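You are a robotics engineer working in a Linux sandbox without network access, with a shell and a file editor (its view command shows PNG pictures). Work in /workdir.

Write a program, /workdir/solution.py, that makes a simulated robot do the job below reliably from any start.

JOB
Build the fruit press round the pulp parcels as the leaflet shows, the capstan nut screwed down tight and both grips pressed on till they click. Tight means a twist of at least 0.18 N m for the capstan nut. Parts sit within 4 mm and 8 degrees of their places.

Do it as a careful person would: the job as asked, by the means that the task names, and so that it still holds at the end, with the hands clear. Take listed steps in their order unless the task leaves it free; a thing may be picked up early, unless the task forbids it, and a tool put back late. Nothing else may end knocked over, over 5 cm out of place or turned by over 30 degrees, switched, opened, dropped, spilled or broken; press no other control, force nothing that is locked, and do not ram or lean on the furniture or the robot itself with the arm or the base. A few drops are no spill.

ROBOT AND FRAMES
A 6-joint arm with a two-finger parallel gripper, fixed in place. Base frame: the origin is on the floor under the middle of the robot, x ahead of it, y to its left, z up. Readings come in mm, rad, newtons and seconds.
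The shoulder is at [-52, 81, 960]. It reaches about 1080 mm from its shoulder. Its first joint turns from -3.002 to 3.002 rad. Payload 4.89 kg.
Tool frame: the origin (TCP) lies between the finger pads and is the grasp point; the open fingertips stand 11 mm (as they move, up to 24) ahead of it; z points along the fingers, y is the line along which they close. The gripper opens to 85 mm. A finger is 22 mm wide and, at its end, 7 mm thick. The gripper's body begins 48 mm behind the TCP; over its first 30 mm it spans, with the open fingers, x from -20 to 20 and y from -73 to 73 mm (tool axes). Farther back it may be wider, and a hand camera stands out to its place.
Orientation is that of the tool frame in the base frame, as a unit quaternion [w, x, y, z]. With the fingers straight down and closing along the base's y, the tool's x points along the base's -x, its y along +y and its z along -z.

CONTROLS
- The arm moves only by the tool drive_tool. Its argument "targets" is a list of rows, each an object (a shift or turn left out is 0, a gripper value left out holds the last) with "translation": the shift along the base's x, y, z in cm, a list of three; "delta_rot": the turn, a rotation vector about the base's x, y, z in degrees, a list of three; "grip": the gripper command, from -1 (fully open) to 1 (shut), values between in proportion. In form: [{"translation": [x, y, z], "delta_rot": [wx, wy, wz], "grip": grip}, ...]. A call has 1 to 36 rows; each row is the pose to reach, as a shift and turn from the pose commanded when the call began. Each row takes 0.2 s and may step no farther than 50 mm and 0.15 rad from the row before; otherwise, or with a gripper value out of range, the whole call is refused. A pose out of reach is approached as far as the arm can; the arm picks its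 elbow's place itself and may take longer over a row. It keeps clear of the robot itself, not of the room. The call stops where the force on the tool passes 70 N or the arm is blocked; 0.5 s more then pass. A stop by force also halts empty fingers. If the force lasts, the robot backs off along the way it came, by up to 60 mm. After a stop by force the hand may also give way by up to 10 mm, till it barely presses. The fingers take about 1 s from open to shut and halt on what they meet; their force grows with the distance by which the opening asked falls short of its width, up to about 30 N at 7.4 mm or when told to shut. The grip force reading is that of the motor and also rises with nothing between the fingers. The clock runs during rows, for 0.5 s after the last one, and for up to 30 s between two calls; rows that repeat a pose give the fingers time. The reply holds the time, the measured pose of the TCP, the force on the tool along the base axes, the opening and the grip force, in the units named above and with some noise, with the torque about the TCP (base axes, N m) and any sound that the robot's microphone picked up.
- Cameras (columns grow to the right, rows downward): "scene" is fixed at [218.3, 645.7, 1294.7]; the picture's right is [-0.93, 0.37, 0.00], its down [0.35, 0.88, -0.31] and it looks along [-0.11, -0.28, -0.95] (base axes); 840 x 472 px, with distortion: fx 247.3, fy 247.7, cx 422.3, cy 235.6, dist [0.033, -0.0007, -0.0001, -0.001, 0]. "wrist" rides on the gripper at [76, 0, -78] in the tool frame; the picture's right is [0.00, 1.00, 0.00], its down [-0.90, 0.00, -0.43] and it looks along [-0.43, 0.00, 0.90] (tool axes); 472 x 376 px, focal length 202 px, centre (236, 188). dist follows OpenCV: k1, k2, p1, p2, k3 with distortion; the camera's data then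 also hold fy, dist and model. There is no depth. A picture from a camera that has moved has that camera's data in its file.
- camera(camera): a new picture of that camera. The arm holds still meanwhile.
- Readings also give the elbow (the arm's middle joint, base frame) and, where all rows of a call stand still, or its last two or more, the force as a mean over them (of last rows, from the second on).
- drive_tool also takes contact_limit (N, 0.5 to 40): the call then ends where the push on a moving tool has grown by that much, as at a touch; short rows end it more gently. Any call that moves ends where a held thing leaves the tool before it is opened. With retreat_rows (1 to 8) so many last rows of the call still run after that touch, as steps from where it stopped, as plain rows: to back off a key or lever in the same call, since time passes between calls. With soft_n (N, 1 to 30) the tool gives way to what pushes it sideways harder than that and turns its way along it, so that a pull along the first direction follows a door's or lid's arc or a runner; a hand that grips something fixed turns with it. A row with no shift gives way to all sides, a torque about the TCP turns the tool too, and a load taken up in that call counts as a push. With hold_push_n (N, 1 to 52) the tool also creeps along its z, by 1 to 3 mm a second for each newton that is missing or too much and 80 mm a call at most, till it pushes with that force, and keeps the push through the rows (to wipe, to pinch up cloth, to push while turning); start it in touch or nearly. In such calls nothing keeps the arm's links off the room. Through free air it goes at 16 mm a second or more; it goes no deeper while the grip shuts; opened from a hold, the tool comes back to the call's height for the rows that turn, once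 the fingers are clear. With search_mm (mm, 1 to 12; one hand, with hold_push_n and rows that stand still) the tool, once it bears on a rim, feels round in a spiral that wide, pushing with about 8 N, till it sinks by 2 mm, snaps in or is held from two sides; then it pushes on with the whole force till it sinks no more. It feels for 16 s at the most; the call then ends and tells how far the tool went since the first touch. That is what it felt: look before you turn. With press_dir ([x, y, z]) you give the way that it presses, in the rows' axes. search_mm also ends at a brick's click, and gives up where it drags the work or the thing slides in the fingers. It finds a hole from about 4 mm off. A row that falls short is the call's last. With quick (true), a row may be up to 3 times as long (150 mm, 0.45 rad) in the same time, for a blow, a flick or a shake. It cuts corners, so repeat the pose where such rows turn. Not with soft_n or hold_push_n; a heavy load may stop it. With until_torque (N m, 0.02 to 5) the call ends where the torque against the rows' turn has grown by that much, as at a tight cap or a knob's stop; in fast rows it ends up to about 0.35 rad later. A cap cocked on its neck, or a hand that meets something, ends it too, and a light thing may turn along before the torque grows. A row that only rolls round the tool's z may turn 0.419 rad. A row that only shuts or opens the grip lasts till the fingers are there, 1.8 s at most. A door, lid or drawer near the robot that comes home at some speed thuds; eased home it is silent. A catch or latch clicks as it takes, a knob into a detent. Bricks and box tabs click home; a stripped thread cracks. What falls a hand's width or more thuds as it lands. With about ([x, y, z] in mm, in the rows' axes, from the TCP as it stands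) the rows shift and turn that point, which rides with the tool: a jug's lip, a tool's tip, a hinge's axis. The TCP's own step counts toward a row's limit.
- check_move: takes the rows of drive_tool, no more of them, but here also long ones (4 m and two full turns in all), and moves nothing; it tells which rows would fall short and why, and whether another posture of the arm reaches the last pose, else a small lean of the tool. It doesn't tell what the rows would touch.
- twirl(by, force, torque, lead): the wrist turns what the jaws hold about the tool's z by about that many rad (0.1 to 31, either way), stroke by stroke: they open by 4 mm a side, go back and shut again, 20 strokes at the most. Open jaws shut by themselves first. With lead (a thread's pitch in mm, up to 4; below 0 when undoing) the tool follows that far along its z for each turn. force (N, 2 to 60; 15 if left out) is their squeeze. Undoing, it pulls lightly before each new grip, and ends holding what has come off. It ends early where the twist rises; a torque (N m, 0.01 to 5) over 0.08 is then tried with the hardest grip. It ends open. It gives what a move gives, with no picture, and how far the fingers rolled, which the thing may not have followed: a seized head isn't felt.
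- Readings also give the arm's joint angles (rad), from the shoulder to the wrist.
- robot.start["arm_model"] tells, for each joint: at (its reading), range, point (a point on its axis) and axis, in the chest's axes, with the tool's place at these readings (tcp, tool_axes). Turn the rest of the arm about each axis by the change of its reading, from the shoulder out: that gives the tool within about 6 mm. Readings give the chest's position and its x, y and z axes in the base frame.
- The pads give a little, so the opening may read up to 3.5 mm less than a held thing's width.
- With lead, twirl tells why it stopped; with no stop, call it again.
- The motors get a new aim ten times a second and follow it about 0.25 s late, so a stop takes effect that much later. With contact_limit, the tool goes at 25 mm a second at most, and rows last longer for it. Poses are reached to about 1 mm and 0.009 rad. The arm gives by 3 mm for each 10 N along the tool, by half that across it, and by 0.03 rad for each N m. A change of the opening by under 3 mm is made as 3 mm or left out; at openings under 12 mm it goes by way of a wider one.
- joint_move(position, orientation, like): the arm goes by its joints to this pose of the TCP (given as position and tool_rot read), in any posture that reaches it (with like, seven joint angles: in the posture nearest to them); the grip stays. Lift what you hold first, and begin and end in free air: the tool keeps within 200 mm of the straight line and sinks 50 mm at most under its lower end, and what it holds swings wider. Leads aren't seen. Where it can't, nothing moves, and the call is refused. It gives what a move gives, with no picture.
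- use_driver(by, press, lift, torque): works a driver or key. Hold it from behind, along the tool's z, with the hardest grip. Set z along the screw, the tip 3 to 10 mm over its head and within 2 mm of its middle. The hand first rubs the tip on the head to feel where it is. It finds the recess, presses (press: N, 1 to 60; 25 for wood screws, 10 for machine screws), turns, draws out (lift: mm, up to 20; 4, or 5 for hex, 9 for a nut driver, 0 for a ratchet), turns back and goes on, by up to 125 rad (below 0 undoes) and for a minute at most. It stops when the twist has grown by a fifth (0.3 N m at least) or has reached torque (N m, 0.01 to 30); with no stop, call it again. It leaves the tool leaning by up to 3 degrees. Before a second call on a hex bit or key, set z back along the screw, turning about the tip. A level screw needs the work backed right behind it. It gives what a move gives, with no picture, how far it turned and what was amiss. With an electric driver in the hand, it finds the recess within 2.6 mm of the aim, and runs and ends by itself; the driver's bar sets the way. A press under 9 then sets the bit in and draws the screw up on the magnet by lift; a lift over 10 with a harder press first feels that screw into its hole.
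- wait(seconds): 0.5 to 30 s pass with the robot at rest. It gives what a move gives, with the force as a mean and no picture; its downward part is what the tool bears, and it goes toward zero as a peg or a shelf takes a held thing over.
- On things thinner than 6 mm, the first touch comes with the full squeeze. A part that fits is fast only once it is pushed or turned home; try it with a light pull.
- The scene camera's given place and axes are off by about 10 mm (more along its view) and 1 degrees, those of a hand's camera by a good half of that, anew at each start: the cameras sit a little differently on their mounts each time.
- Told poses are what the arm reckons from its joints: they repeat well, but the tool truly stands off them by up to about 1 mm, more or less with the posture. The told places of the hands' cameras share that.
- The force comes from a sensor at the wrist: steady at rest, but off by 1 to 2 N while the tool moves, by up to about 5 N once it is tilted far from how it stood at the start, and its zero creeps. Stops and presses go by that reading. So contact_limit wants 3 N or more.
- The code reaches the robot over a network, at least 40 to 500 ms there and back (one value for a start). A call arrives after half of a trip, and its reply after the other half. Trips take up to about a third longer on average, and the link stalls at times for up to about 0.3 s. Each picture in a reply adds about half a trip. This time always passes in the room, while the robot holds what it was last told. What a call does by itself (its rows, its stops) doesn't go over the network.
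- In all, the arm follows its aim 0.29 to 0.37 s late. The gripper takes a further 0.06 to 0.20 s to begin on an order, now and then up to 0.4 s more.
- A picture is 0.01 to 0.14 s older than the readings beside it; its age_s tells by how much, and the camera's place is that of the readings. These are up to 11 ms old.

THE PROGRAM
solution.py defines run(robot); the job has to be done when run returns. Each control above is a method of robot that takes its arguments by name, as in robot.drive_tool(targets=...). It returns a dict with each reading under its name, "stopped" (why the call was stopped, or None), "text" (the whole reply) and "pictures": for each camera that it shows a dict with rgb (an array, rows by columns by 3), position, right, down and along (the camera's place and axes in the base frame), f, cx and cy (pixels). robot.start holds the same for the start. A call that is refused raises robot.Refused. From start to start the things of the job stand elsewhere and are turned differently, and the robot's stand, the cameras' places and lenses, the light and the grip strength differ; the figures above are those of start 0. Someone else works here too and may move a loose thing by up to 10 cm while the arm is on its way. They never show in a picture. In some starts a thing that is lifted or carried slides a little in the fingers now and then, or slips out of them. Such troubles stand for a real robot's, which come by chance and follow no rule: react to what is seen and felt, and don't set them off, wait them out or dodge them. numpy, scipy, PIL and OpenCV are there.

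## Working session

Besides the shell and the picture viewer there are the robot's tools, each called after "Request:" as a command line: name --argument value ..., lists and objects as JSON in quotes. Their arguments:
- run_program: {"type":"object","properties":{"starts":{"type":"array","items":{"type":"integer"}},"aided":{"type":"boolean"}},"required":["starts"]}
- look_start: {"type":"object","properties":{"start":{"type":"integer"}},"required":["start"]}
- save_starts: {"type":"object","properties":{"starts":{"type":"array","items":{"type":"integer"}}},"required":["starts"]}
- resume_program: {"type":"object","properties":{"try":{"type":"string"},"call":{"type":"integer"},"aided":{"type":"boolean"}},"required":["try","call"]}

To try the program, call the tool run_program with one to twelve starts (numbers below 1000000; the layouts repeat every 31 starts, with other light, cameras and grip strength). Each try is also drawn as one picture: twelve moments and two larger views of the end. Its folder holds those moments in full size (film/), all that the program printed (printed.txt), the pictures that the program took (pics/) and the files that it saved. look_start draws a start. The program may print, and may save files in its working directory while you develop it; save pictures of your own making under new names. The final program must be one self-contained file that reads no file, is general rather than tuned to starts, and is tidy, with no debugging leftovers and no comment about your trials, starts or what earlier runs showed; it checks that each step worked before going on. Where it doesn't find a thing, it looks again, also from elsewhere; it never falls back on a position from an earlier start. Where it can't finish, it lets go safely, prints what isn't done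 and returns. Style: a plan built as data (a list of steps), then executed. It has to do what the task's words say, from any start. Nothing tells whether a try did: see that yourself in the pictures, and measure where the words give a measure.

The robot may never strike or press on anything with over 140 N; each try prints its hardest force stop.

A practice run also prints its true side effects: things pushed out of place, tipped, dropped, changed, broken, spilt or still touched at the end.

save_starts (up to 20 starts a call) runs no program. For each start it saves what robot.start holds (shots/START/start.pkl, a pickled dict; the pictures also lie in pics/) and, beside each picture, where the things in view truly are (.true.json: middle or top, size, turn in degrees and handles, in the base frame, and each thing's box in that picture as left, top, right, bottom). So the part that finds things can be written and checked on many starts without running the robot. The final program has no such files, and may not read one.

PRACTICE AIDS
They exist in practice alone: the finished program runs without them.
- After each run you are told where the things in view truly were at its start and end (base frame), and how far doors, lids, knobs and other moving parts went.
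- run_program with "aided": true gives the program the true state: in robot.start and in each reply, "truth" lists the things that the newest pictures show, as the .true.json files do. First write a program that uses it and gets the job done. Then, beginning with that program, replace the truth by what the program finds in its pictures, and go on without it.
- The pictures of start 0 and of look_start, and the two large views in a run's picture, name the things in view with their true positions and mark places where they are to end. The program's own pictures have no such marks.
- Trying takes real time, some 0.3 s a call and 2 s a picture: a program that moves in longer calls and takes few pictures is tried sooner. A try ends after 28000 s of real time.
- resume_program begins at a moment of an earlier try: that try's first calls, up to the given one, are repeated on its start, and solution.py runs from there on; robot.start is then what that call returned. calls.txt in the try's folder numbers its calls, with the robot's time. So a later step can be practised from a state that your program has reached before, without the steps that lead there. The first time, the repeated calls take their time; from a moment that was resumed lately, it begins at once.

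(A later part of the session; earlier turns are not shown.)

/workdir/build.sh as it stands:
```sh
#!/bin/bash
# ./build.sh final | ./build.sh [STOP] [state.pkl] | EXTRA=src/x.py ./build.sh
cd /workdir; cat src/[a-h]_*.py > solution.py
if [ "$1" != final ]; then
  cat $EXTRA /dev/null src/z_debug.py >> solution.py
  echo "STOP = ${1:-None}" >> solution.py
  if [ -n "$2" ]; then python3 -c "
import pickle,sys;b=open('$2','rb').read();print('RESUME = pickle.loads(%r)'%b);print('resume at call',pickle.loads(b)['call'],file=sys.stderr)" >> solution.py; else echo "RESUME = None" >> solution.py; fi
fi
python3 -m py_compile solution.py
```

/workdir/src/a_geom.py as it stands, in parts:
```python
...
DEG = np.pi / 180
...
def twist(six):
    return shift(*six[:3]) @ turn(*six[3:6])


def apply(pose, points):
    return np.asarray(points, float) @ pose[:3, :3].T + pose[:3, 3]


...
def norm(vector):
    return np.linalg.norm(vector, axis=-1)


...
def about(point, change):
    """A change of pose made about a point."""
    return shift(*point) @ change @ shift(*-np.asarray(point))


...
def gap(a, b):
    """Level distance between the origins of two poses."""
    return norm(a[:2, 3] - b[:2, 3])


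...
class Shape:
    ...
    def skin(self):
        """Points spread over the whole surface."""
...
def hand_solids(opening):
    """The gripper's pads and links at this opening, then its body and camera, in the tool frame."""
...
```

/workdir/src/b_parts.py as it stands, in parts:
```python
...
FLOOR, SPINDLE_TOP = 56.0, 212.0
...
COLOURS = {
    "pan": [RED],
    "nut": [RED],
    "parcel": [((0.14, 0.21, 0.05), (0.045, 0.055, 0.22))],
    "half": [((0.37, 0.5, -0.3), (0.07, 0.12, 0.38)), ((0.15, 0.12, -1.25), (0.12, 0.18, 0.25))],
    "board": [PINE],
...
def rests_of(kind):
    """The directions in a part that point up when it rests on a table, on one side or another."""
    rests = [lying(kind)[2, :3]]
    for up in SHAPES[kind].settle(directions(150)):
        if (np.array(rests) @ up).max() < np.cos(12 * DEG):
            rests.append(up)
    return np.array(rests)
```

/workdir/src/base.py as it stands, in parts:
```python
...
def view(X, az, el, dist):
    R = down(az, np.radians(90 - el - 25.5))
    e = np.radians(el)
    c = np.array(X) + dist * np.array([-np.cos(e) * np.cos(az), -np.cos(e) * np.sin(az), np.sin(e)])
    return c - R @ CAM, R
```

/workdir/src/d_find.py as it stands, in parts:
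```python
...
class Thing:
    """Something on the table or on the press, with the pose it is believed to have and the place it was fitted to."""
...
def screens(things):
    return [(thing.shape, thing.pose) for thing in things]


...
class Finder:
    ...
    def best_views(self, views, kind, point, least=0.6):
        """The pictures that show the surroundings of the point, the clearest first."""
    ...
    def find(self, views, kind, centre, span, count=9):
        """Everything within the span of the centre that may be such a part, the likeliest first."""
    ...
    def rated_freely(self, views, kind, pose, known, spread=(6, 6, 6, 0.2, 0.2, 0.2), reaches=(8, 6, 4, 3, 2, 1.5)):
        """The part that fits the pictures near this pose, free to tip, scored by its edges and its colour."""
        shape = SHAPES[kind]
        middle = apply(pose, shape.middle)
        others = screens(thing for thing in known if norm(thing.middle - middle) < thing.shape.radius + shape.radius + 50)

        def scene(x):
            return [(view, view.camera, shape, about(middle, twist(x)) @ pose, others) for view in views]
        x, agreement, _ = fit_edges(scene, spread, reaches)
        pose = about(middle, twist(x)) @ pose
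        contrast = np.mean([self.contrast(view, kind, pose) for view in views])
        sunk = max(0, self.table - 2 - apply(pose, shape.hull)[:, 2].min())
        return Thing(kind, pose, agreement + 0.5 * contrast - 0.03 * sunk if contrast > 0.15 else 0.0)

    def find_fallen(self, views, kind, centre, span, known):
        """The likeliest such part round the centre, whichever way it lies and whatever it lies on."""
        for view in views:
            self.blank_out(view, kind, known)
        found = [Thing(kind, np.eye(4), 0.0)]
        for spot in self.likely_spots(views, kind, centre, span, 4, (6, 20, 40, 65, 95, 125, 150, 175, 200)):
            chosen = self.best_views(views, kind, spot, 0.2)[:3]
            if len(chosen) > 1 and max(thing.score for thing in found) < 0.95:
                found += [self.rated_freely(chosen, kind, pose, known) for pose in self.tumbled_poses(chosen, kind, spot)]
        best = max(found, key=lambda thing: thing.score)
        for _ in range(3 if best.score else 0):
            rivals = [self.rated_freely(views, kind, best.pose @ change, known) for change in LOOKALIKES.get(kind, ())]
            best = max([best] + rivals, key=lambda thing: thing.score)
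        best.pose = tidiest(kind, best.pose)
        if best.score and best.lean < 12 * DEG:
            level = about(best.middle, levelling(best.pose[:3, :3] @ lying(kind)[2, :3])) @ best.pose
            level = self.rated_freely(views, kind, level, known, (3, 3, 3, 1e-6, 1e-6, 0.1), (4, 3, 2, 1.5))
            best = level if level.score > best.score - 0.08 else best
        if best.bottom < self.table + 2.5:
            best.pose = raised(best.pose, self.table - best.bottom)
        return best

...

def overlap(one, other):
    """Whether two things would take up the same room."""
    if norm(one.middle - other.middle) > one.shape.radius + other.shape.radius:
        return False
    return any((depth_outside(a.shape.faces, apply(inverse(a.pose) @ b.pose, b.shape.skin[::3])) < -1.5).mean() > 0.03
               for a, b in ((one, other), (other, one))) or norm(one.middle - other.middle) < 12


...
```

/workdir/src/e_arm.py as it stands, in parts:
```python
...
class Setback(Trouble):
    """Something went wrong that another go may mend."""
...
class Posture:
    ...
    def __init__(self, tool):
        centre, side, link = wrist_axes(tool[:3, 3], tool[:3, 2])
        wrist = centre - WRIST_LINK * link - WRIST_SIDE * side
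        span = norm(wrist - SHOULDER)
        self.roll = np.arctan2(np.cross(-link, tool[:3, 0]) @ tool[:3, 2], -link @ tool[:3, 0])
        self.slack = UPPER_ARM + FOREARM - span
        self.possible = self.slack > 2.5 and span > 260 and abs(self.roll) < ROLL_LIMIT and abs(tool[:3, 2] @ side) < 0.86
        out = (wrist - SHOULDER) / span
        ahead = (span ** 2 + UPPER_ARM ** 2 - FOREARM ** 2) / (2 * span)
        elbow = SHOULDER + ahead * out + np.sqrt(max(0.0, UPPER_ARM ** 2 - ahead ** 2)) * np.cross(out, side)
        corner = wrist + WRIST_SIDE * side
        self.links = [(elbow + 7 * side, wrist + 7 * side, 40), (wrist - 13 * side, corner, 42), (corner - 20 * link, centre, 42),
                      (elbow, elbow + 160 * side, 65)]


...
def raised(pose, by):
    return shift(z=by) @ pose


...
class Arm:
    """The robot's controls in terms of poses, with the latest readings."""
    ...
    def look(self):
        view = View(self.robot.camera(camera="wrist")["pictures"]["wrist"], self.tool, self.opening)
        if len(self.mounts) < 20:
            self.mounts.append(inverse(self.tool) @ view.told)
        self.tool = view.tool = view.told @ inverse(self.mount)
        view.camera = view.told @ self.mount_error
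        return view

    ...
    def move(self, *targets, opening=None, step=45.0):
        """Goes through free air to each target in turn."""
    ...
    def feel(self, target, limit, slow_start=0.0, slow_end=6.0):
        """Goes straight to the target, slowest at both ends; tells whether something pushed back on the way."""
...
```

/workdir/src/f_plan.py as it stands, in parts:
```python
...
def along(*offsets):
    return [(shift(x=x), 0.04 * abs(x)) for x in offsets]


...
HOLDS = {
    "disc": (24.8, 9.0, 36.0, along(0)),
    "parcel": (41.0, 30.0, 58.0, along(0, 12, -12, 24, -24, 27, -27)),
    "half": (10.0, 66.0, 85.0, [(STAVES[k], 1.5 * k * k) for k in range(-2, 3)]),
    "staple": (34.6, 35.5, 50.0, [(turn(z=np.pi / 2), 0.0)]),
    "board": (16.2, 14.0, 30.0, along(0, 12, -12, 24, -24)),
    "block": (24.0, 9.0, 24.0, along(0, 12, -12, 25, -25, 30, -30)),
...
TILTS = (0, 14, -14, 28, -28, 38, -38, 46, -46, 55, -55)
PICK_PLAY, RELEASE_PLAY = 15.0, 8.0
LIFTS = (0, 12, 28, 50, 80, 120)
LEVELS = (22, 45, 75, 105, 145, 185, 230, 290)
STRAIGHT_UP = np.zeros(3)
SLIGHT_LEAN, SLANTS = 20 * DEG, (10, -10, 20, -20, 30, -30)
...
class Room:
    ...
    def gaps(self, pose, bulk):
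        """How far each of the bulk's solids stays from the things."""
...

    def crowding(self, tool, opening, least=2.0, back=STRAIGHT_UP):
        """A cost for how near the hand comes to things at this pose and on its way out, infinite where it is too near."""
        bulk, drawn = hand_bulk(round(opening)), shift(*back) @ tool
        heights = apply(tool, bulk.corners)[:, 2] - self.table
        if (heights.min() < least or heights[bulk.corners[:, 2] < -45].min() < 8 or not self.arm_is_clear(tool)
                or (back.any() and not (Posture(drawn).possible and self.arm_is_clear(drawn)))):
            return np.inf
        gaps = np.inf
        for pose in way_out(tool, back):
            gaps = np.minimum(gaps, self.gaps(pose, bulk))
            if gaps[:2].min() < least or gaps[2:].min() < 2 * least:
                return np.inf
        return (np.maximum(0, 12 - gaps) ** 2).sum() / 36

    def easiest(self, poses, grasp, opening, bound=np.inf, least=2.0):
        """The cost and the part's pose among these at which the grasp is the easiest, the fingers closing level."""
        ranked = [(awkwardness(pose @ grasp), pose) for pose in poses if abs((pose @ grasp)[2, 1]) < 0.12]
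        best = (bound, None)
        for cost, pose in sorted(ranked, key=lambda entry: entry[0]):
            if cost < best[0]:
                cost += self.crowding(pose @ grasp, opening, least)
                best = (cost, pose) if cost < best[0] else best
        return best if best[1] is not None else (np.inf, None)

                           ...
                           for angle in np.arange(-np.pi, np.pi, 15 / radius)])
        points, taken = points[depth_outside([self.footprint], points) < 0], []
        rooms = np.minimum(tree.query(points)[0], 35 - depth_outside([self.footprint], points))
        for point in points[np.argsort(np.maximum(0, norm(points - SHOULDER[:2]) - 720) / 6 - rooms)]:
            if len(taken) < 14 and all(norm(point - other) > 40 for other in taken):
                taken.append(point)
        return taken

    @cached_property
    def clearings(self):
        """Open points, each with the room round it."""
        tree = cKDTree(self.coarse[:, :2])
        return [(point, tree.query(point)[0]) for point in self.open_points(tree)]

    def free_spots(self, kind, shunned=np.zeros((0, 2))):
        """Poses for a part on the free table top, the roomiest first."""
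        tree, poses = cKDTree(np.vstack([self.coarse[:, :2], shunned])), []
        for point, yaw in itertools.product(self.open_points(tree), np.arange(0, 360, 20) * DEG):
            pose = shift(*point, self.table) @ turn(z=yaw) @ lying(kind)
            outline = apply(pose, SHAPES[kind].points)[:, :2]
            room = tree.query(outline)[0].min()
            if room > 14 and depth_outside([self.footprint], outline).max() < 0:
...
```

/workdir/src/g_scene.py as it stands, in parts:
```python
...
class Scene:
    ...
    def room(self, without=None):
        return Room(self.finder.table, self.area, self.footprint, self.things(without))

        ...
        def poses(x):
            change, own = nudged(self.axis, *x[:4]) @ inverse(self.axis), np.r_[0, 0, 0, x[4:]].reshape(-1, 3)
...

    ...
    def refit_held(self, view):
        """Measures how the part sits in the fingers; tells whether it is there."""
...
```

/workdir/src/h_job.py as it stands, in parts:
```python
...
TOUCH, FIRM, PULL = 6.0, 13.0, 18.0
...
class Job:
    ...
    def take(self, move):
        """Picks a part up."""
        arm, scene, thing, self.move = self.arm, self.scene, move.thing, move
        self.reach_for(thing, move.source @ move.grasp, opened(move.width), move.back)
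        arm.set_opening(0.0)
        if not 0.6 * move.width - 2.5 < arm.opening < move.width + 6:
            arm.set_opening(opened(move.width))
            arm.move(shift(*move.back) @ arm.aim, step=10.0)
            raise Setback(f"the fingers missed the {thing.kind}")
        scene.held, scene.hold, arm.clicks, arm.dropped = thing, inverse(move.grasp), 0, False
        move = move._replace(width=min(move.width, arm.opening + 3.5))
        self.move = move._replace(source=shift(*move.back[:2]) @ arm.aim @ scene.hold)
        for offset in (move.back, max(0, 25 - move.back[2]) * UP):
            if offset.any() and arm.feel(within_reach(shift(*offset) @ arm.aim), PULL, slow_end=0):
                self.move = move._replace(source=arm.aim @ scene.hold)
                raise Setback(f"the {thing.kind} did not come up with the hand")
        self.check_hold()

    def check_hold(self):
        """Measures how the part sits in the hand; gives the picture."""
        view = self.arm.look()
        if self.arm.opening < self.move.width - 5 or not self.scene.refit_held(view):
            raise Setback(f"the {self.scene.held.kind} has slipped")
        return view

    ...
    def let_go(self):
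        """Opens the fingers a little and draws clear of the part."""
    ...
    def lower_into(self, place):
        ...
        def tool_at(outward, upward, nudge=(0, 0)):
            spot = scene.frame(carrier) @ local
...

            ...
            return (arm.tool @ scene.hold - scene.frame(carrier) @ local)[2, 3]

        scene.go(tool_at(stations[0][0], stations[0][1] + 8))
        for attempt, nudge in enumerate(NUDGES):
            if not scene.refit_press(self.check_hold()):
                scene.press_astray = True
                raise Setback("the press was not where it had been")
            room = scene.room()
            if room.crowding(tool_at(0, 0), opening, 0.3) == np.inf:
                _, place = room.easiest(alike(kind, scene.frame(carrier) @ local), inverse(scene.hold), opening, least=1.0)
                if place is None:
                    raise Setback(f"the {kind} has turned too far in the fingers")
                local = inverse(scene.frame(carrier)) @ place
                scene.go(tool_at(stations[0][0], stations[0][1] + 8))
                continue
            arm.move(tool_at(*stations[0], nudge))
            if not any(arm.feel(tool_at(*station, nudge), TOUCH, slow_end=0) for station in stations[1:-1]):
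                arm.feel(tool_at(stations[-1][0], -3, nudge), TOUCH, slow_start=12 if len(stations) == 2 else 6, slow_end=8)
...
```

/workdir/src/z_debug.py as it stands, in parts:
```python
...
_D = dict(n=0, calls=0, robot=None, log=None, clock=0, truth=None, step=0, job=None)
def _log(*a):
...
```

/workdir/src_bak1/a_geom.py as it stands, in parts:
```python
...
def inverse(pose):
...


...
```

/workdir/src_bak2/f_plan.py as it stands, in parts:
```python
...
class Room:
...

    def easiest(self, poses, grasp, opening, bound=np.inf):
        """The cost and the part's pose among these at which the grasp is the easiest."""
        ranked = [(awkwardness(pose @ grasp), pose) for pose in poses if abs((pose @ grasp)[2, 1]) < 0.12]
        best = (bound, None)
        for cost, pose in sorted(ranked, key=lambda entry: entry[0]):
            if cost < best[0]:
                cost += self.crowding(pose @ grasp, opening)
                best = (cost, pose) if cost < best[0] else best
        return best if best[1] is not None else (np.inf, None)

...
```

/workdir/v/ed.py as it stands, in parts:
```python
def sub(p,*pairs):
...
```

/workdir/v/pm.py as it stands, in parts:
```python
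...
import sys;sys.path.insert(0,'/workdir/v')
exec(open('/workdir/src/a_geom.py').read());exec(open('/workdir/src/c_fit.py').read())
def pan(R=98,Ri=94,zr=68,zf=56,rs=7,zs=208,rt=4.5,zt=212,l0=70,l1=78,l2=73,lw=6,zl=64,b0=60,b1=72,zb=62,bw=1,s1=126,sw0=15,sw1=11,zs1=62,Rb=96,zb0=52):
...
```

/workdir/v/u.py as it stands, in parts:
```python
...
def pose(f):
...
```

```bash
cd /workdir/v && python3 - <<'E'
from ed import *
sub('e_arm.py', ("""        self.links = [(elbow + 7 * side, wrist + 7 * side, 40), (wrist - 13 * side, corner, 42), (corner - 20 * link, centre, 42),
                      (elbow, elbow + 160 * side, 65)]
""", """        self.links = [(elbow - 5 * side, wrist - 40 * side, 42), (elbow + 35 * side, wrist + 30 * side, 42),
                      (wrist - 40 * side, corner, 42), (corner - 35 * link, centre, 42), (elbow, elbow + 160 * side, 65)]
"""))
sub('f_plan.py',
("""            if gaps[:2].min() < least or gaps[2:].min() < 2 * least:
                return np.inf
        return (np.maximum(0, 12 - gaps) ** 2).sum() / 36
""", """            if gaps[:2].min() < least or gaps[2:].min() < least + 2:
                return np.inf
        return (np.maximum(0, ELBOW_ROOM - gaps) ** 2).sum() / 36 + 3 * np.maximum(0, 2 - gaps).sum()
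"""),
("""PICK_PLAY, RELEASE_PLAY = 15.0, 8.0
""", """PICK_PLAY, RELEASE_PLAY = 15.0, 8.0
# The room that each solid of the hand would like to have, and the least that the pads get on the table and on the press.
ELBOW_ROOM, AMPLE, SNUG = np.array(10 * [12.0] + 5 * [15.0]), 2.0, 0.5
"""),
("def crowding(self, tool, opening, least=2.0, back=STRAIGHT_UP):", "def crowding(self, tool, opening, least=AMPLE, back=STRAIGHT_UP):"),
("""    def easiest(self, poses, grasp, opening, bound=np.inf, least=2.0):""", """    def easiest(self, poses, grasp, opening, bound=np.inf):"""),
("""                cost += self.crowding(pose @ grasp, opening, least)
""", """                cost += self.crowding(pose @ grasp, opening, SNUG if pose[2, 3] > self.table + FLOOR - 5 else AMPLE)
"""),
("""    "board": (16.2, 14.0, 30.0, along(0, 12, -12, 24, -24)),""", """    "board": (16.2, 14.0, 30.0, along(0, 12, -12, 17, -17, 24, -24)),"""),
)
sub('h_job.py',
("if room.crowding(tool_at(0, 0), opening, 0.3) == np.inf:", "if room.crowding(tool_at(0, 0), opening, -0.7) == np.inf:"),
("inverse(scene.hold), opening, least=1.0)", "inverse(scene.hold), opening)"),
("""        self.check_hold()
        arm.move(raised(spot, 14) @ inverse(scene.hold))
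        arm.feel(raised(spot, -3) @ inverse(scene.hold), TOUCH, slow_end=10)
        if arm.dropped:
            raise Setback(f"the {thing.kind} has slipped")
        self.let_go().pose = spot
        if thing.lean > 0.02 or thing.bottom > room.table + 1:
""", """        seen = scene.refit_held(arm.look())
        if seen:
            arm.move(raised(spot, 14) @ inverse(scene.hold))
        arm.feel(raised(spot, -3) @ inverse(scene.hold), TOUCH, slow_end=10)
        if arm.dropped or not arm.gripping and self.move.width > 7:
            raise Setback(f"the {thing.kind} has slipped")
        self.let_go().pose = spot
        if not seen or thing.lean > 0.02 or thing.bottom > room.table + 1:
"""))
sub('d_find.py',
("""        sunk = max(0, self.table - 2 - apply(pose, shape.hull)[:, 2].min())
        return Thing(kind, pose, agreement + 0.5 * contrast - 0.03 * sunk if contrast > 0.15 else 0.0)
""", """        thing = Thing(kind, pose)
        sunk = max(0, self.table - 2 - thing.bottom)
        at_rest = thing.bottom < self.table + 6 and (rests_of(kind) @ pose[2, :3]).max() > np.cos(15 * DEG)
        steady = at_rest or any(touch(thing, other) for other in nearby)
        thing.score = agreement + 0.5 * contrast - 0.03 * sunk - (0 if steady else 0.25) if contrast > 0.15 else 0.0
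        return thing
"""),
("""        others = screens(thing for thing in known if norm(thing.middle - middle) < thing.shape.radius + shape.radius + 50)

        def scene(x):
            return [(view, view.camera, shape, about(middle, twist(x)) @ pose, others) for view in views]
""", """        nearby = [other for other in known if norm(other.middle - middle) < other.shape.radius + shape.radius + 50]

        def scene(x):
            return [(view, view.camera, shape, about(middle, twist(x)) @ pose, screens(nearby)) for view in views]
"""),
("""        found = [Thing(kind, np.eye(4), 0.0)]
""", """        found = [Thing(kind, np.eye(4), 0.0)]
        found += [self.rated_freely(self.best_views(views, kind, thing.middle, 0.2)[:3], kind, thing.pose, known)
                  for thing in self.find(views, kind, centre, span, 3) if kind != "staple"]
"""),
("""def overlap(one, other):""", """def touch(one, other):
    \"\"\"Whether two things are so close that one may be resting on the other.\"\"\"
    return other.shape.skin_tree.query(apply(inverse(other.pose) @ one.pose, one.shape.skin[::2]))[0].min() < 7


def overlap(one, other):"""))
sub('a_geom.py', ("""    @cached_property
    def hull(self):""", """    @cached_property
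    def skin_tree(self):
        return cKDTree(self.skin)

    @cached_property
    def hull(self):"""))
E
python3 -c "
from env import *
print(len(hand_solids(30)))
for k in COLOURS:
    if k in HOLDS or k=='disc': print(k,len(rests_of(k)))
print(rests_of('disc').round(2))
"; (python3 t11.py 0 3 5 14 20 21 9 10 11 12 13 15 1 2 4 > o1 2>&1 &) ; timeout 560 python3 t11.py 6 7 8 16 17 18 19 22 23 24 25 26 27 28 29 30 > o2 2>&1; cat o1 o2 | cut -c1-420
```

```text
15
nut 4
parcel 4
half 4
board 7
staple 6
block 8
plate 13
grip 25
[[ 0.    0.    1.  ]
 [ 0.15  0.56 -0.82]
 [-0.47 -0.33 -0.82]
 [ 0.57 -0.11 -0.82]
 [-0.38  0.43 -0.82]
 [-0.04 -0.58 -0.82]
 [ 0.43  0.38 -0.82]
 [-0.57 -0.05 -0.82]
 [ 0.43 -0.38 -0.82]
 [-0.32 -0.48 -0.82]
 [ 0.57  0.11 -0.82]
 [ 0.19 -0.55 -0.82]
 [-0.11  0.57 -0.82]
 [-0.52  0.24 -0.82]
 [-0.    0.   -1.  ]]
0 di+46 c4 lo20%|pa-14 c5 lo29%|pa-14 c6 lo10%|ha+38 c4 lo57%|ha+38 c4 lo58%|st+14 c2 lo45%|st+14 c2 lo62%|bo+38 c8 lo12%|bo+28 c9 lo35%|bl+14 c5 lo50%|(via bl+31 sl10 w27 c17)bl+12 c5 lo17%|pl+0 c0 lo38%|nu+0 c0 lo58%|gr+0 c2 lo52%|(via gr+46 sl0 w23 c12)gr+0 c2 lo61%| 50
3 di+46 c4 lo29%|pa+28 c5 lo17%|(via pa-37 sl20 w45 c20)pa-14 c5 lo50%|ha+38 c4 lo44%|ha+38 c4 lo47%|st+14 c2 lo3%|st+0 c3 lo30%|bo-28 c9 lo4%|bo+38 c9 lo41%|bl+14 c5 lo9%|(via bl+10 sl10 w27 c16)bl+15 c5 lo42%|pl+0 c0 lo0%|nu+0 c0 lo38%|gr+0 c2 lo55%|gr+0 c2 lo68%| 49
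5 di+46 c4 lo23%|pa+28 c5 lo23%|(via pa-33 sl30 w50 c20)pa-14 c6 lo23%|ha+38 c3 lo40%|ha+38 c3 lo50%|st+14 c2 lo0%|st+14 c2 lo65%|bo+38 c8 lo18%|bo+38 c9 lo6%|bl+14 c6 lo65%|bl+14 c6 lo19%|pl+14 c1 lo50%|nu+0 c0 lo60%|gr+28 c2 lo45%|gr+0 c2 lo38%| 32
14 di+46 c4 lo17%|pa-14 c5 lo18%|(via ha+28 sl0 w10 c19)(via pa-41 sl20 w48 c19)pa-15 c5 lo20%|ha+38 c3 lo44%|ha+38 c4 lo37%|st+14 c3 lo67%|st+0 c3 lo47%|bo+38 c9 lo50%|bo+28 c9 lo30%|bl+14 c5 lo29%|bl+14 c5 lo29%|pl+0 c0 lo62%|nu+0 c0 lo17%|gr+0 c2 lo55%|gr+0 c2 lo65%| 41
20 di+46 c4 lo23%|pa+28 c5 lo9%|(via pa+22 sl10 w46 c14)(via pa-5 sl5 w41 c9)pa+28 c5 lo30%|ha+38 c3 lo47%|ha+38 c4 lo50%|st+14 c2 lo0%|st+14 c2 lo16%|bo+38 c7 lo44%|bo+38 c9 lo31%|bl+14 c6 lo9%|bl+14 c6 lo43%|pl+14 c1 lo44%|nu+0 c0 lo61%|gr-28 c2 lo59%|gr+28 c2 lo32%| 46
21 di+46 c4 lo29%|pa-14 c5 lo0%|(via pa+30 sl10 w46 c16)pa+28 c6 lo26%|ha+38 c4 lo38%|ha+38 c4 lo62%|st+14 c3 lo78%|st+0 c3 lo58%|bo+28 c9 lo29%|bo+38 c9 lo25%|bl+14 c5 lo44%|bl+14 c5 lo24%|pl+0 c0 lo8%|nu+0 c0 lo18%|gr+0 c2 lo47%|gr+0 c2 lo60%| 46
9 di+46 c4 lo35%|pa+28 c4 lo27%|pa+28 c5 lo6%|ha+38 c3 lo44%|ha+38 c3 lo57%|st+14 c2 lo19%|st+14 c2 lo24%|bo+38 c9 lo19%|bo-38 c12 lo15%|bl+14 c6 lo9%|bl+14 c6 lo9%|pl+0 c0 lo41%|nu+0 c0 lo39%|gr-28 c2 lo36%|gr+0 c2 lo57%| 36
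10 di+46 c4 lo8%|pa+28 c5 lo9%|(via pa+14 sl0 w41 c10)pa+28 c5 lo27%|ha+38 c3 lo43%|ha+38 c3 lo47%|st+14 c2 lo0%|st+14 c2 lo67%|bo+38 c9 lo18%|bo-38 c11 lo7%|bl+14 c6 lo17%|bl+0 c7 lo13%|pl+0 c0 lo44%|nu+0 c0 lo44%|gr-28 c2 lo58%|gr+0 c2 lo60%| 31
11 di+46 c4 lo8%|pa-14 c5 lo10%|pa-28 c6 lo17%|ha+38 c4 lo44%|ha+55 c6 lo33%|st+14 c3 lo69%|st+0 c3 lo45%|bo+28 c9 lo25%|bo+38 c9 lo18%|bl+14 c5 lo18%|bl+14 c5 lo50%|pl+14 c2 lo33%|nu+0 c0 lo57%|gr+0 c2 lo62%|gr-28 c2 lo73%| 32
12 di+46 c4 lo15%|pa-14 c5 lo35%|pa-14 c5 lo9%|ha+38 c3 lo21%|ha+38 c4 lo44%|st+14 c2 lo4%|st+14 c3 lo50%|bo+38 c8 lo47%|bo+38 c9 lo18%|bl+14 c5 lo38%|bl+46 c9 lo0%|pl+0 c0 lo44%|nu+0 c0 lo48%|gr+0 c2 lo0%|gr+0 c2 lo36%| 37
13 di+46 c4 lo23%|pa-14 c5 lo9%|pa-14 c6 lo19%|ha+38 c3 lo55%|ha+38 c4 lo47%|st+14 c2 lo5%|st+14 c2 lo67%|bo+38 c9 lo56%|bo-28 c10 lo46%|bl+14 c5 lo15%|bl+14 c5 lo23%|pl+0 c0 lo65%|nu+0 c0 lo31%|gr+0 c2 lo11%|gr+0 c2 lo65%| 29
15 di+46 c4 lo29%|pa+28 c5 lo29%|(via pa+20 sl10 w44 c16)pa-14 c6 lo33%|ha+38 c4 lo50%|ha+38 c12 lo45%|st+14 c2 lo7%|st+14 c3 lo22%|bo+38 c8 lo18%|bo+28 c9 lo0%|bl+14 c5 lo23%|bl+28 c7 lo39%|pl+0 c0 lo53%|nu+0 c0 lo61%|gr+0 c2 lo62%|gr+28 c2 lo74%| 37
1 di+46 c4 lo14%|pa-14 c5 lo10%|pa-14 c5 lo39%|ha+38 c3 lo50%|ha+38 c6 lo68%|st+14 c2 lo4%|st+14 c3 lo29%|bo+28 c9 lo47%|bo+38 c9 lo36%|bl+14 c5 lo53%|bl+14 c5 lo8%|pl+0 c0 lo47%|nu+0 c0 lo59%|gr+0 c2 lo62%|gr+0 c2 lo24%| 33
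6 di+46 c4 lo14%|pa-14 c5 lo10%|pa-14 c6 lo46%|ha+38 c4 lo57%|ha+38 c5 lo50%|st+14 c2 lo4%|st+14 c3 lo48%|bo+28 c9 lo43%|bo+38 c9 lo18%|bl+14 c5 lo47%|bl+14 c5 lo7%|pl+0 c0 lo47%|nu+0 c0 lo61%|gr+0 c2 lo11%|gr+0 c2 lo61%| 32
7 di+46 c4 lo7%|pa+28 c5 lo8%|pa-14 c6 lo47%|ha+38 c3 lo20%|ha+38 c3 lo44%|st+14 c2 lo85%|st+14 c2 lo58%|bo+38 c8 lo22%|bo+38 c9 lo40%|bl+14 c5 lo27%|bl+14 c5 lo33%|pl+0 c0 lo56%|nu+0 c0 lo54%|gr+0 c2 lo35%|gr+0 c2 lo12%| 29
8 di+46 c4 lo13%|pa-14 c5 lo18%|pa-14 c6 lo25%|ha+38 c3 lo50%|(via ha+46 sl0 w10 c13)ha+38 c4 lo45%|st+14 c2 lo8%|st+14 c2 lo54%|bo+28 c8 lo31%|bo+28 c9 lo0%|bl+14 c5 lo0%|bl+14 c5 lo47%|pl+28 c2 lo55%|nu+0 c0 lo18%|gr+0 c2 lo25%|(via gr+14 sl0 w23 c10)gr+0 c2 lo42%| 43
16 di+46 c4 lo33%|pa+28 c5 lo27%|pa+28 c6 lo56%|ha+38 c4 lo14%|ha+38 c4 lo31%|st+14 c2 lo7%|st+14 c3 lo44%|bo+38 c9 lo50%|bo+38 c10 lo3%|bl+14 c5 lo9%|bl+14 c5 lo33%|pl+0 c0 lo55%|nu+0 c0 lo19%|gr+0 c2 lo62%|gr+0 c4 lo0%| 34
17 di+46 c5 lo8%|pa-14 c5 lo17%|pa-14 c6 lo18%|ha+38 c3 lo55%|ha+38 c4 lo65%|st+14 c2 lo4%|st+14 c2 lo69%|bo+38 c9 lo25%|bo+28 c10 lo38%|bl+14 c5 lo0%|bl+14 c6 lo22%|pl+0 c0 lo35%|(via nu+14 sl0 w29 c10)nu+0 c0 lo44%|gr+0 c2 lo59%|gr+0 c2 lo56%| 39
18 di+46 c4 lo14%|pa+28 c5 lo12%|pa+28 c6 lo38%|ha+38 c3 lo38%|ha+38 c4 lo47%|st+14 c3 lo3%|st+0 c3 lo42%|bo+38 c8 lo38%|bo+38 c9 lo67%|bl+14 c6 lo12%|bl+0 c7 lo0%|pl+0 c0 lo41%|nu+0 c0 lo52%|gr+0 c2 lo61%|gr-14 c2 lo43%| 28
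19 di+46 c4 lo15%|pa-14 c5 lo10%|pa-14 c5 lo18%|ha+38 c3 lo60%|ha+38 c4 lo39%|st+14 c2 lo0%|st+14 c2 lo67%|bo+38 c9 lo9%|bo-38 c10 lo9%|bl+14 c5 lo8%|bl+46 c9 lo0%|pl+0 c0 lo47%|nu+0 c0 lo38%|gr+0 c2 lo11%|gr-28 c2 lo46%| 37
22 di+46 c4 lo29%|pa+28 c5 lo25%|pa+28 c7 lo50%|ha+38 c3 lo47%|ha+38 c10 lo57%|st+14 c2 lo0%|st+14 c2 lo64%|bo+38 c8 lo0%|bo+38 c8 lo53%|bl+14 c5 lo21%|bl+14 c5 lo50%|pl+14 c1 lo38%|nu+0 c0 lo33%|gr-28 c2 lo48%|gr+0 c2 lo50%| 29
23 di+46 c4 lo31%|pa+28 c5 lo30%|pa-14 c6 lo11%|ha+38 c3 lo50%|ha+38 c3 lo54%|st+14 c2 lo0%|st+14 c2 lo68%|bo+38 c7 lo6%|bo+38 c9 lo22%|bl+14 c5 lo7%|bl+14 c6 lo31%|pl+0 c0 lo44%|nu+0 c0 lo44%|gr-28 c3 lo42%|gr+0 c2 lo30%| 33
24 di+46 c4 lo13%|pa+28 c5 lo24%|pa-14 c7 lo18%|ha+38 c3 lo5%|(via ha+28 sl0 w10 c10)ha+38 c4 lo41%|st+14 c2 lo4%|st+14 c2 lo72%|bo+28 c9 lo47%|bo+28 c10 lo43%|bl+14 c5 lo0%|bl+28 c7 lo31%|pl+0 c1 lo53%|nu+0 c1 lo44%|gr+0 c2 lo56%|gr+0 c2 lo33%| 34
25 di+46 c4 lo14%|pa-14 c5 lo3%|pa+28 c7 lo38%|ha+38 c4 lo52%|ha+38 c4 lo62%|st+14 c2 lo4%|st+14 c3 lo32%|bo+28 c9 lo25%|bo+38 c9 lo22%|bl+14 c5 lo25%|bl+14 c5 lo52%|pl+28 c2 lo45%|nu+0 c0 lo0%|gr+28 c2 lo45%|gr+0 c2 lo62%| 31
26 di+46 c4 lo21%|pa+28 c5 lo25%|pa+14 c7 lo59%|ha+38 c4 lo44%|ha+38 c4 lo65%|st+14 c2 lo3%|st+0 c3 lo50%|bo+28 c9 lo34%|bo-28 c9 lo0%|bl+14 c5 lo23%|bl+14 c5 lo7%|pl+0 c0 lo44%|nu+0 c0 lo57%|gr+0 c2 lo24%|gr+0 c2 lo21%| 35
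27 di+46 c4 lo7%|pa-14 c5 lo23%|pa-14 c5 lo18%|ha+38 c4 lo6%|ha+38 c4 lo61%|st+14 c2 lo4%|st+14 c3 lo29%|bo+38 c9 lo29%|bo+38 c10 lo10%|bl+14 c5 lo40%|bl+14 c5 lo27%|pl+14 c2 lo47%|nu+0 c0 lo64%|gr+0 c2 lo56%|gr+0 c2 lo12%| 34
28 di+46 c4 lo31%|pa+28 c5 lo23%|pa-14 c7 lo47%|ha+38 c3 lo57%|ha+38 c5 lo58%|st+14 c2 lo0%|st+14 c2 lo62%|bo+38 c8 lo43%|bo+28 c9 lo38%|bl+14 c6 lo0%|bl+0 c7 lo0%|pl+38 c2 lo41%|nu+0 c0 lo57%|gr+28 c2 lo15%|gr+0 c2 lo50%| 25
29 di+46 c4 lo21%|pa-14 c5 lo6%|pa-28 c6 lo55%|ha+38 c3 lo39%|ha+38 c4 lo42%|st+14 c2 lo8%|st+14 c2 lo23%|bo+28 c8 lo33%|bo+38 c9 lo44%|bl+14 c5 lo39%|bl-14 c6 lo19%|pl+0 c0 lo44%|nu+0 c0 lo62%|gr+0 c2 lo17%|gr+0 c2 lo61%| 31
30 di+46 c4 lo14%|pa-14 c5 lo0%|pa-28 c6 lo47%|ha+38 c3 lo5%|ha+38 c4 lo65%|st+14 c2 lo7%|st+14 c3 lo15%|bo+28 c9 lo18%|bo+38 c9 lo45%|bl+14 c5 lo0%|bl+14 c5 lo0%|pl+0 c0 lo47%|nu+0 c0 lo46%|gr+0 c2 lo60%|gr+28 c2 lo70%| 32
```

```bash
cd /workdir && sleep 45; tail -2 v/o1 | cut -c1-400; cat > src/x6.py <<'E'


# practice only: lets the held part go at a random moment of a carry
_follow = Arm.follow
_DROP = dict(rng=None, count={}, plan=None, held=None)
def _dropping(arm, poses, opening=None, **options):
    job = _D['job']; held = job.scene.held if job else None
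    if _DROP['rng'] is None and job and job.scene.press: _DROP['rng'] = np.random.default_rng(int(abs(job.arm.mount_error[0, 3]) * 1e4))
    if held is not None and len(poses) > 4 and not options and opening is None and _DROP['held'] is not job.move and sys._getframe(2).f_code.co_name == 'go' and sys._getframe(3).f_code.co_name != 'put_back':
        rng, n = _DROP['rng'], _DROP['count'].get(held.kind, 0); _DROP['held'] = job.move
        if rng.random() < (.75, .45, .15, 0)[min(n, 3)]:
            _DROP['count'][held.kind] = n + 1; k = rng.integers(2, len(poses) + 1)
            _follow(arm, poses[:k])
            if not arm.dropped:
                _log('DROP', held.kind, 'row %d/%d' % (k, len(poses)), 'bottom %.0f' % (apply(arm.tool @ job.scene.hold, held.shape.hull)[:, 2].min() - job.scene.finder.table), 'from axis %.0f' % gap(arm.tool, job.scene.axis))
                _follow(arm, [arm.aim] * 2, min(85, arm.opening + 25)); arm.dropped, arm.stopped = True, 'test drop'
            return False
    return _follow(arm, poses, opening, **options)
Arm.follow = _dropping
E
./build.sh
```

```text
2 di+46 c4 lo23%|pa+14 c5 lo31%|pa+38 c8 lo13%|ha+38 c3 lo25%|ha+38 c4 lo55%|st+14 c3 lo50%|st+0 c3 lo37%|bo+28 c8 lo26%|bo+38 c10 lo18%|bl+14 c5 lo47%|bl+14 c5 lo7%|pl+14 c2 lo53%|nu+0 c0 lo59%|gr+0 c2 lo15%|gr+0 c2 lo56%| 27
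4 di+46 c4 lo8%|pa+28 c5 lo33%|pa-14 c5 lo9%|ha+38 c4 lo50%|ha+38 c4 lo59%|st+14 c2 lo0%|st+14 c2 lo36%|bo+28 c9 lo8%|bo+38 c10 lo23%|bl+14 c5 lo15%|bl+14 c5 lo50%|pl+14 c2 lo37%|nu+0 c0 lo38%|gr+0 c2 lo29%|gr+0 c2 lo40%| 15
```

Request:
run_program --starts '[3,5,14,21]'

```text
start 3: the program ran to its end; ended at 2793 s after 1803 calls; force stops 0; side effects: none; picture: runs/029_start3/film.png
truly, at the start (base frame, mm): fruit press pan middle [672.0, -460.0, 846.0], turned -135.0 degrees; drain disc middle [696.0, -205.0, 758.0], turned -159.0 degrees; pulp parcel middle [866.0, -347.0, 769.0], turned -8.0 degrees; basket half middle [856.0, -96.0, 782.0], turned 68.0 degrees; locking staple middle [295.0, -637.0, 769.0], turned -150.0 degrees; pressing board middle [476.0, -559.0, 757.0], turned -142.0 degrees; pressing block middle [543.0, -349.0, 752.0], turned -5.0 degrees; pulp parcel middle [1078.0, -340.0, 769.0], turned 133.0 degrees; basket half middle [976.0, -181.0, 782.0], turned -140.0 degrees; locking staple middle [260.0, -657.0, 769.0], turned -150.0 degrees; pressing board middle [405.0, -495.0, 757.0], turned 54.0 degrees; pressing block middle [756.0, -622.0, 752.0], turned 150.0 degrees; pressure plate middle [568.0, -605.0, 749.0], turned 38.0 degrees; capstan nut middle [409.0, -706.0, 754.0], turned 23.0 degrees; wooden grip middle [324.0, -563.0, 752.0], turned -122.0 degrees; wooden grip middle [291.0, -742.0, 752.0], turned 88.0 degrees
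truly, at the end (base frame, mm): fruit press pan middle [672.0, -459.0, 846.0], turned -135.0 degrees; drain disc middle [683.0, -471.0, 813.0], turned -171.0 degrees; pulp parcel middle [657.0, -446.0, 828.0], turned 44.0 degrees; basket half middle [883.0, -106.0, 782.0], turned -20.0 degrees; locking staple middle [295.0, -637.0, 769.0], turned -150.0 degrees; pressing board middle [476.0, -559.0, 757.0], turned -142.0 degrees; pressing block middle [543.0, -349.0, 752.0], turned -5.0 degrees; pulp parcel middle [1098.0, -330.0, 769.0], turned 128.0 degrees; basket half middle [779.0, -175.0, 782.0], turned 180.0 degrees; locking staple middle [260.0, -657.0, 769.0], turned -150.0 degrees; pressing board middle [405.0, -495.0, 757.0], turned 54.0 degrees; pressing block middle [756.0, -622.0, 752.0], turned 150.0 degrees; pressure plate middle [568.0, -605.0, 749.0], turned 38.0 degrees; capstan nut middle [409.0, -706.0, 754.0], turned 23.0 degrees; wooden grip middle [324.0, -563.0, 752.0], turned -122.0 degrees; wooden grip middle [291.0, -742.0, 752.0], turned 88.0 degrees
Stopped: the parcel could not be brought to the press; the parcel has slipped
Not done: second pulp parcel; first basket half; second basket half; first locking staple; second locking staple; first pressing board; second pressing board; first pressing block; second pressing block; pressure plate; capstan nut screwed down tight; first grip pressed on; second grip pressed on; check that the nut is still tight

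start 5: the program ran to its end; ended at 971 s after 401 calls; force stops 0; side effects: none; picture: runs/029_start5/film.png
truly, at the start (base frame, mm): fruit press pan middle [622.0, -348.0, 846.0], turned -41.0 degrees; drain disc middle [784.0, -155.0, 758.0], turned -46.0 degrees; pulp parcel middle [852.0, -281.0, 769.0], turned 81.0 degrees; basket half middle [931.0, 9.0, 782.0], turned 75.0 degrees; locking staple middle [373.0, -630.0, 769.0], turned -118.0 degrees; pressing board middle [529.0, -655.0, 757.0], turned -139.0 degrees; pressing block middle [705.0, -606.0, 752.0], turned -31.0 degrees; pulp parcel middle [1045.0, -265.0, 769.0], turned 91.0 degrees; basket half middle [970.0, -151.0, 782.0], turned -142.0 degrees; locking staple middle [354.0, -666.0, 769.0], turned -118.0 degrees; pressing board middle [497.0, -508.0, 757.0], turned -123.0 degrees; pressing block middle [433.0, -797.0, 752.0], turned -124.0 degrees; pressure plate middle [586.0, -761.0, 749.0], turned -125.0 degrees; capstan nut middle [369.0, -832.0, 754.0], turned 121.0 degrees; wooden grip middle [389.0, -503.0, 752.0], turned -72.0 degrees; wooden grip middle [418.0, -581.0, 752.0], turned 90.0 degrees
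truly, at the end (base frame, mm): fruit press pan middle [622.0, -348.0, 846.0], turned -41.0 degrees; basket half middle [656.0, -310.0, 837.0], turned -40.0 degrees; locking staple middle [696.0, -393.0, 872.0], turned -39.0 degrees; pressing board middle [652.0, -316.0, 874.0], turned -41.0 degrees; pressing block middle [614.0, -323.0, 899.0], turned 139.0 degrees; pulp parcel middle [655.0, -310.0, 828.0], turned -44.0 degrees; basket half middle [609.0, -365.0, 837.0], turned 139.0 degrees; locking staple middle [569.0, -283.0, 872.0], turned -41.0 degrees; pressing board middle [613.0, -361.0, 874.0], turned 139.0 degrees; pressing block middle [651.0, -354.0, 899.0], turned -41.0 degrees; pressure plate middle [632.0, -338.0, 920.0], turned -107.0 degrees; capstan nut middle [632.0, -337.0, 943.0], turned 98.0 degrees; wooden grip middle [640.0, -391.0, 961.0], turned 172.0 degrees; wooden grip middle [625.0, -282.0, 961.0], turned 156.0 degrees
The press is built.

start 14: the program ran to its end; ended at 1029 s after 387 calls; force stops 0; side effects: none; picture: runs/029_start14/film.png
truly, at the start (base frame, mm): fruit press pan middle [791.0, 193.0, 846.0], turned -85.0 degrees; drain disc middle [842.0, 404.0, 758.0], turned 91.0 degrees; pulp parcel middle [696.0, 383.0, 769.0], turned 174.0 degrees; basket half middle [684.0, 596.0, 782.0], turned 82.0 degrees; locking staple middle [782.0, -139.0, 769.0], turned -115.0 degrees; pressing board middle [614.0, 101.0, 757.0], turned -92.0 degrees; pressing block middle [834.0, -48.0, 752.0], turned 166.0 degrees; pulp parcel middle [950.0, 580.0, 769.0], turned 69.0 degrees; basket half middle [838.0, 580.0, 782.0], turned -104.0 degrees; locking staple middle [765.0, -175.0, 769.0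], turned -115.0 degrees; pressing board middle [1014.0, -119.0, 757.0], turned -173.0 degrees; pressing block middle [985.0, -43.0, 752.0], turned -82.0 degrees; pressure plate middle [671.0, -360.0, 749.0], turned -41.0 degrees; capstan nut middle [723.0, 10.0, 754.0], turned -33.0 degrees; wooden grip middle [684.0, -184.0, 752.0], turned -97.0 degrees; wooden grip middle [769.0, -280.0, 752.0], turned 159.0 degrees
truly, at the end (base frame, mm): fruit press pan middle [791.0, 193.0, 846.0], turned -85.0 degrees; drain disc middle [805.0, 195.0, 813.0], turned 69.0 degrees; basket half middle [769.0, 192.0, 837.0], turned 96.0 degrees; locking staple middle [814.0, 114.0, 872.0], turned -85.0 degrees; pressing board middle [834.0, 198.0, 874.0], turned -84.0 degrees; pressing block middle [802.0, 219.0, 899.0], turned 96.0 degrees; pulp parcel middle [770.0, 192.0, 828.0], turned 94.0 degrees; basket half middle [842.0, 199.0, 837.0], turned -84.0 degrees; locking staple middle [797.0, 278.0, 872.0], turned 95.0 degrees; pressing board middle [775.0, 193.0, 874.0], turned 96.0 degrees; pressing block middle [809.0, 171.0, 899.0], turned -84.0 degrees; pressure plate middle [806.0, 194.0, 920.0], turned 8.0 degrees; capstan nut middle [806.0, 195.0, 943.0], turned -125.0 degrees; wooden grip middle [774.0, 149.0, 961.0], turned 179.0 degrees; wooden grip middle [837.0, 240.0, 961.0], turned 146.0 degrees; leaflet middle [1120.0, 273.0, 873.0], turned -76.0 degrees
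The press is built.

start 21: the program ran to its end; ended at 907 s after 383 calls; force stops 0; side effects: none; picture: runs/029_start21/film.png
truly, at the start (base frame, mm): fruit press pan middle [431.0, 649.0, 846.0], turned -48.0 degrees; drain disc middle [190.0, 614.0, 758.0], turned -43.0 degrees; pulp parcel middle [301.0, 774.0, 769.0], turned -12.0 degrees; basket half middle [42.0, 783.0, 782.0], turned -41.0 degrees; locking staple middle [578.0, 212.0, 769.0], turned -82.0 degrees; pressing board middle [414.0, 355.0, 757.0], turned -40.0 degrees; pressing block middle [792.0, 496.0, 752.0], turned -69.0 degrees; pulp parcel middle [323.0, 934.0, 769.0], turned 178.0 degrees; basket half middle [130.0, 850.0, 782.0], turned -47.0 degrees; locking staple middle [584.0, 172.0, 769.0], turned -82.0 degrees; pressing board middle [510.0, 433.0, 757.0], turned -50.0 degrees; pressing block middle [278.0, 483.0, 752.0], turned 54.0 degrees; pressure plate middle [585.0, 509.0, 749.0], turned 123.0 degrees; capstan nut middle [658.0, 558.0, 754.0], turned -52.0 degrees; wooden grip middle [685.0, 451.0, 752.0], turned -47.0 degrees; wooden grip middle [520.0, 315.0, 752.0], turned -149.0 degrees
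truly, at the end (base frame, mm): fruit press pan middle [431.0, 649.0, 846.0], turned -48.0 degrees; drain disc middle [442.0, 660.0, 813.0], turned -57.0 degrees; basket half middle [469.0, 683.0, 837.0], turned -49.0 degrees; locking staple middle [497.0, 597.0, 872.0], turned -48.0 degrees; pressing board middle [420.0, 640.0, 874.0], turned 132.0 degrees; pressing block middle [459.0, 642.0, 899.0], turned -48.0 degrees; basket half middle [415.0, 635.0, 837.0], turned 132.0 degrees; locking staple middle [387.0, 722.0, 872.0], turned -48.0 degrees; pressing board middle [465.0, 680.0, 874.0], turned -48.0 degrees; pressing block middle [427.0, 678.0, 899.0], turned -49.0 degrees; pressure plate middle [443.0, 660.0, 920.0], turned 150.0 degrees; capstan nut middle [442.0, 659.0, 943.0], turned 92.0 degrees; wooden grip middle [440.0, 714.0, 961.0], turned -104.0 degrees; wooden grip middle [444.0, 604.0, 961.0], turned -118.0 degrees; leaflet middle [683.0, 810.0, 873.0], turned -30.0 degrees
The press is built.
```

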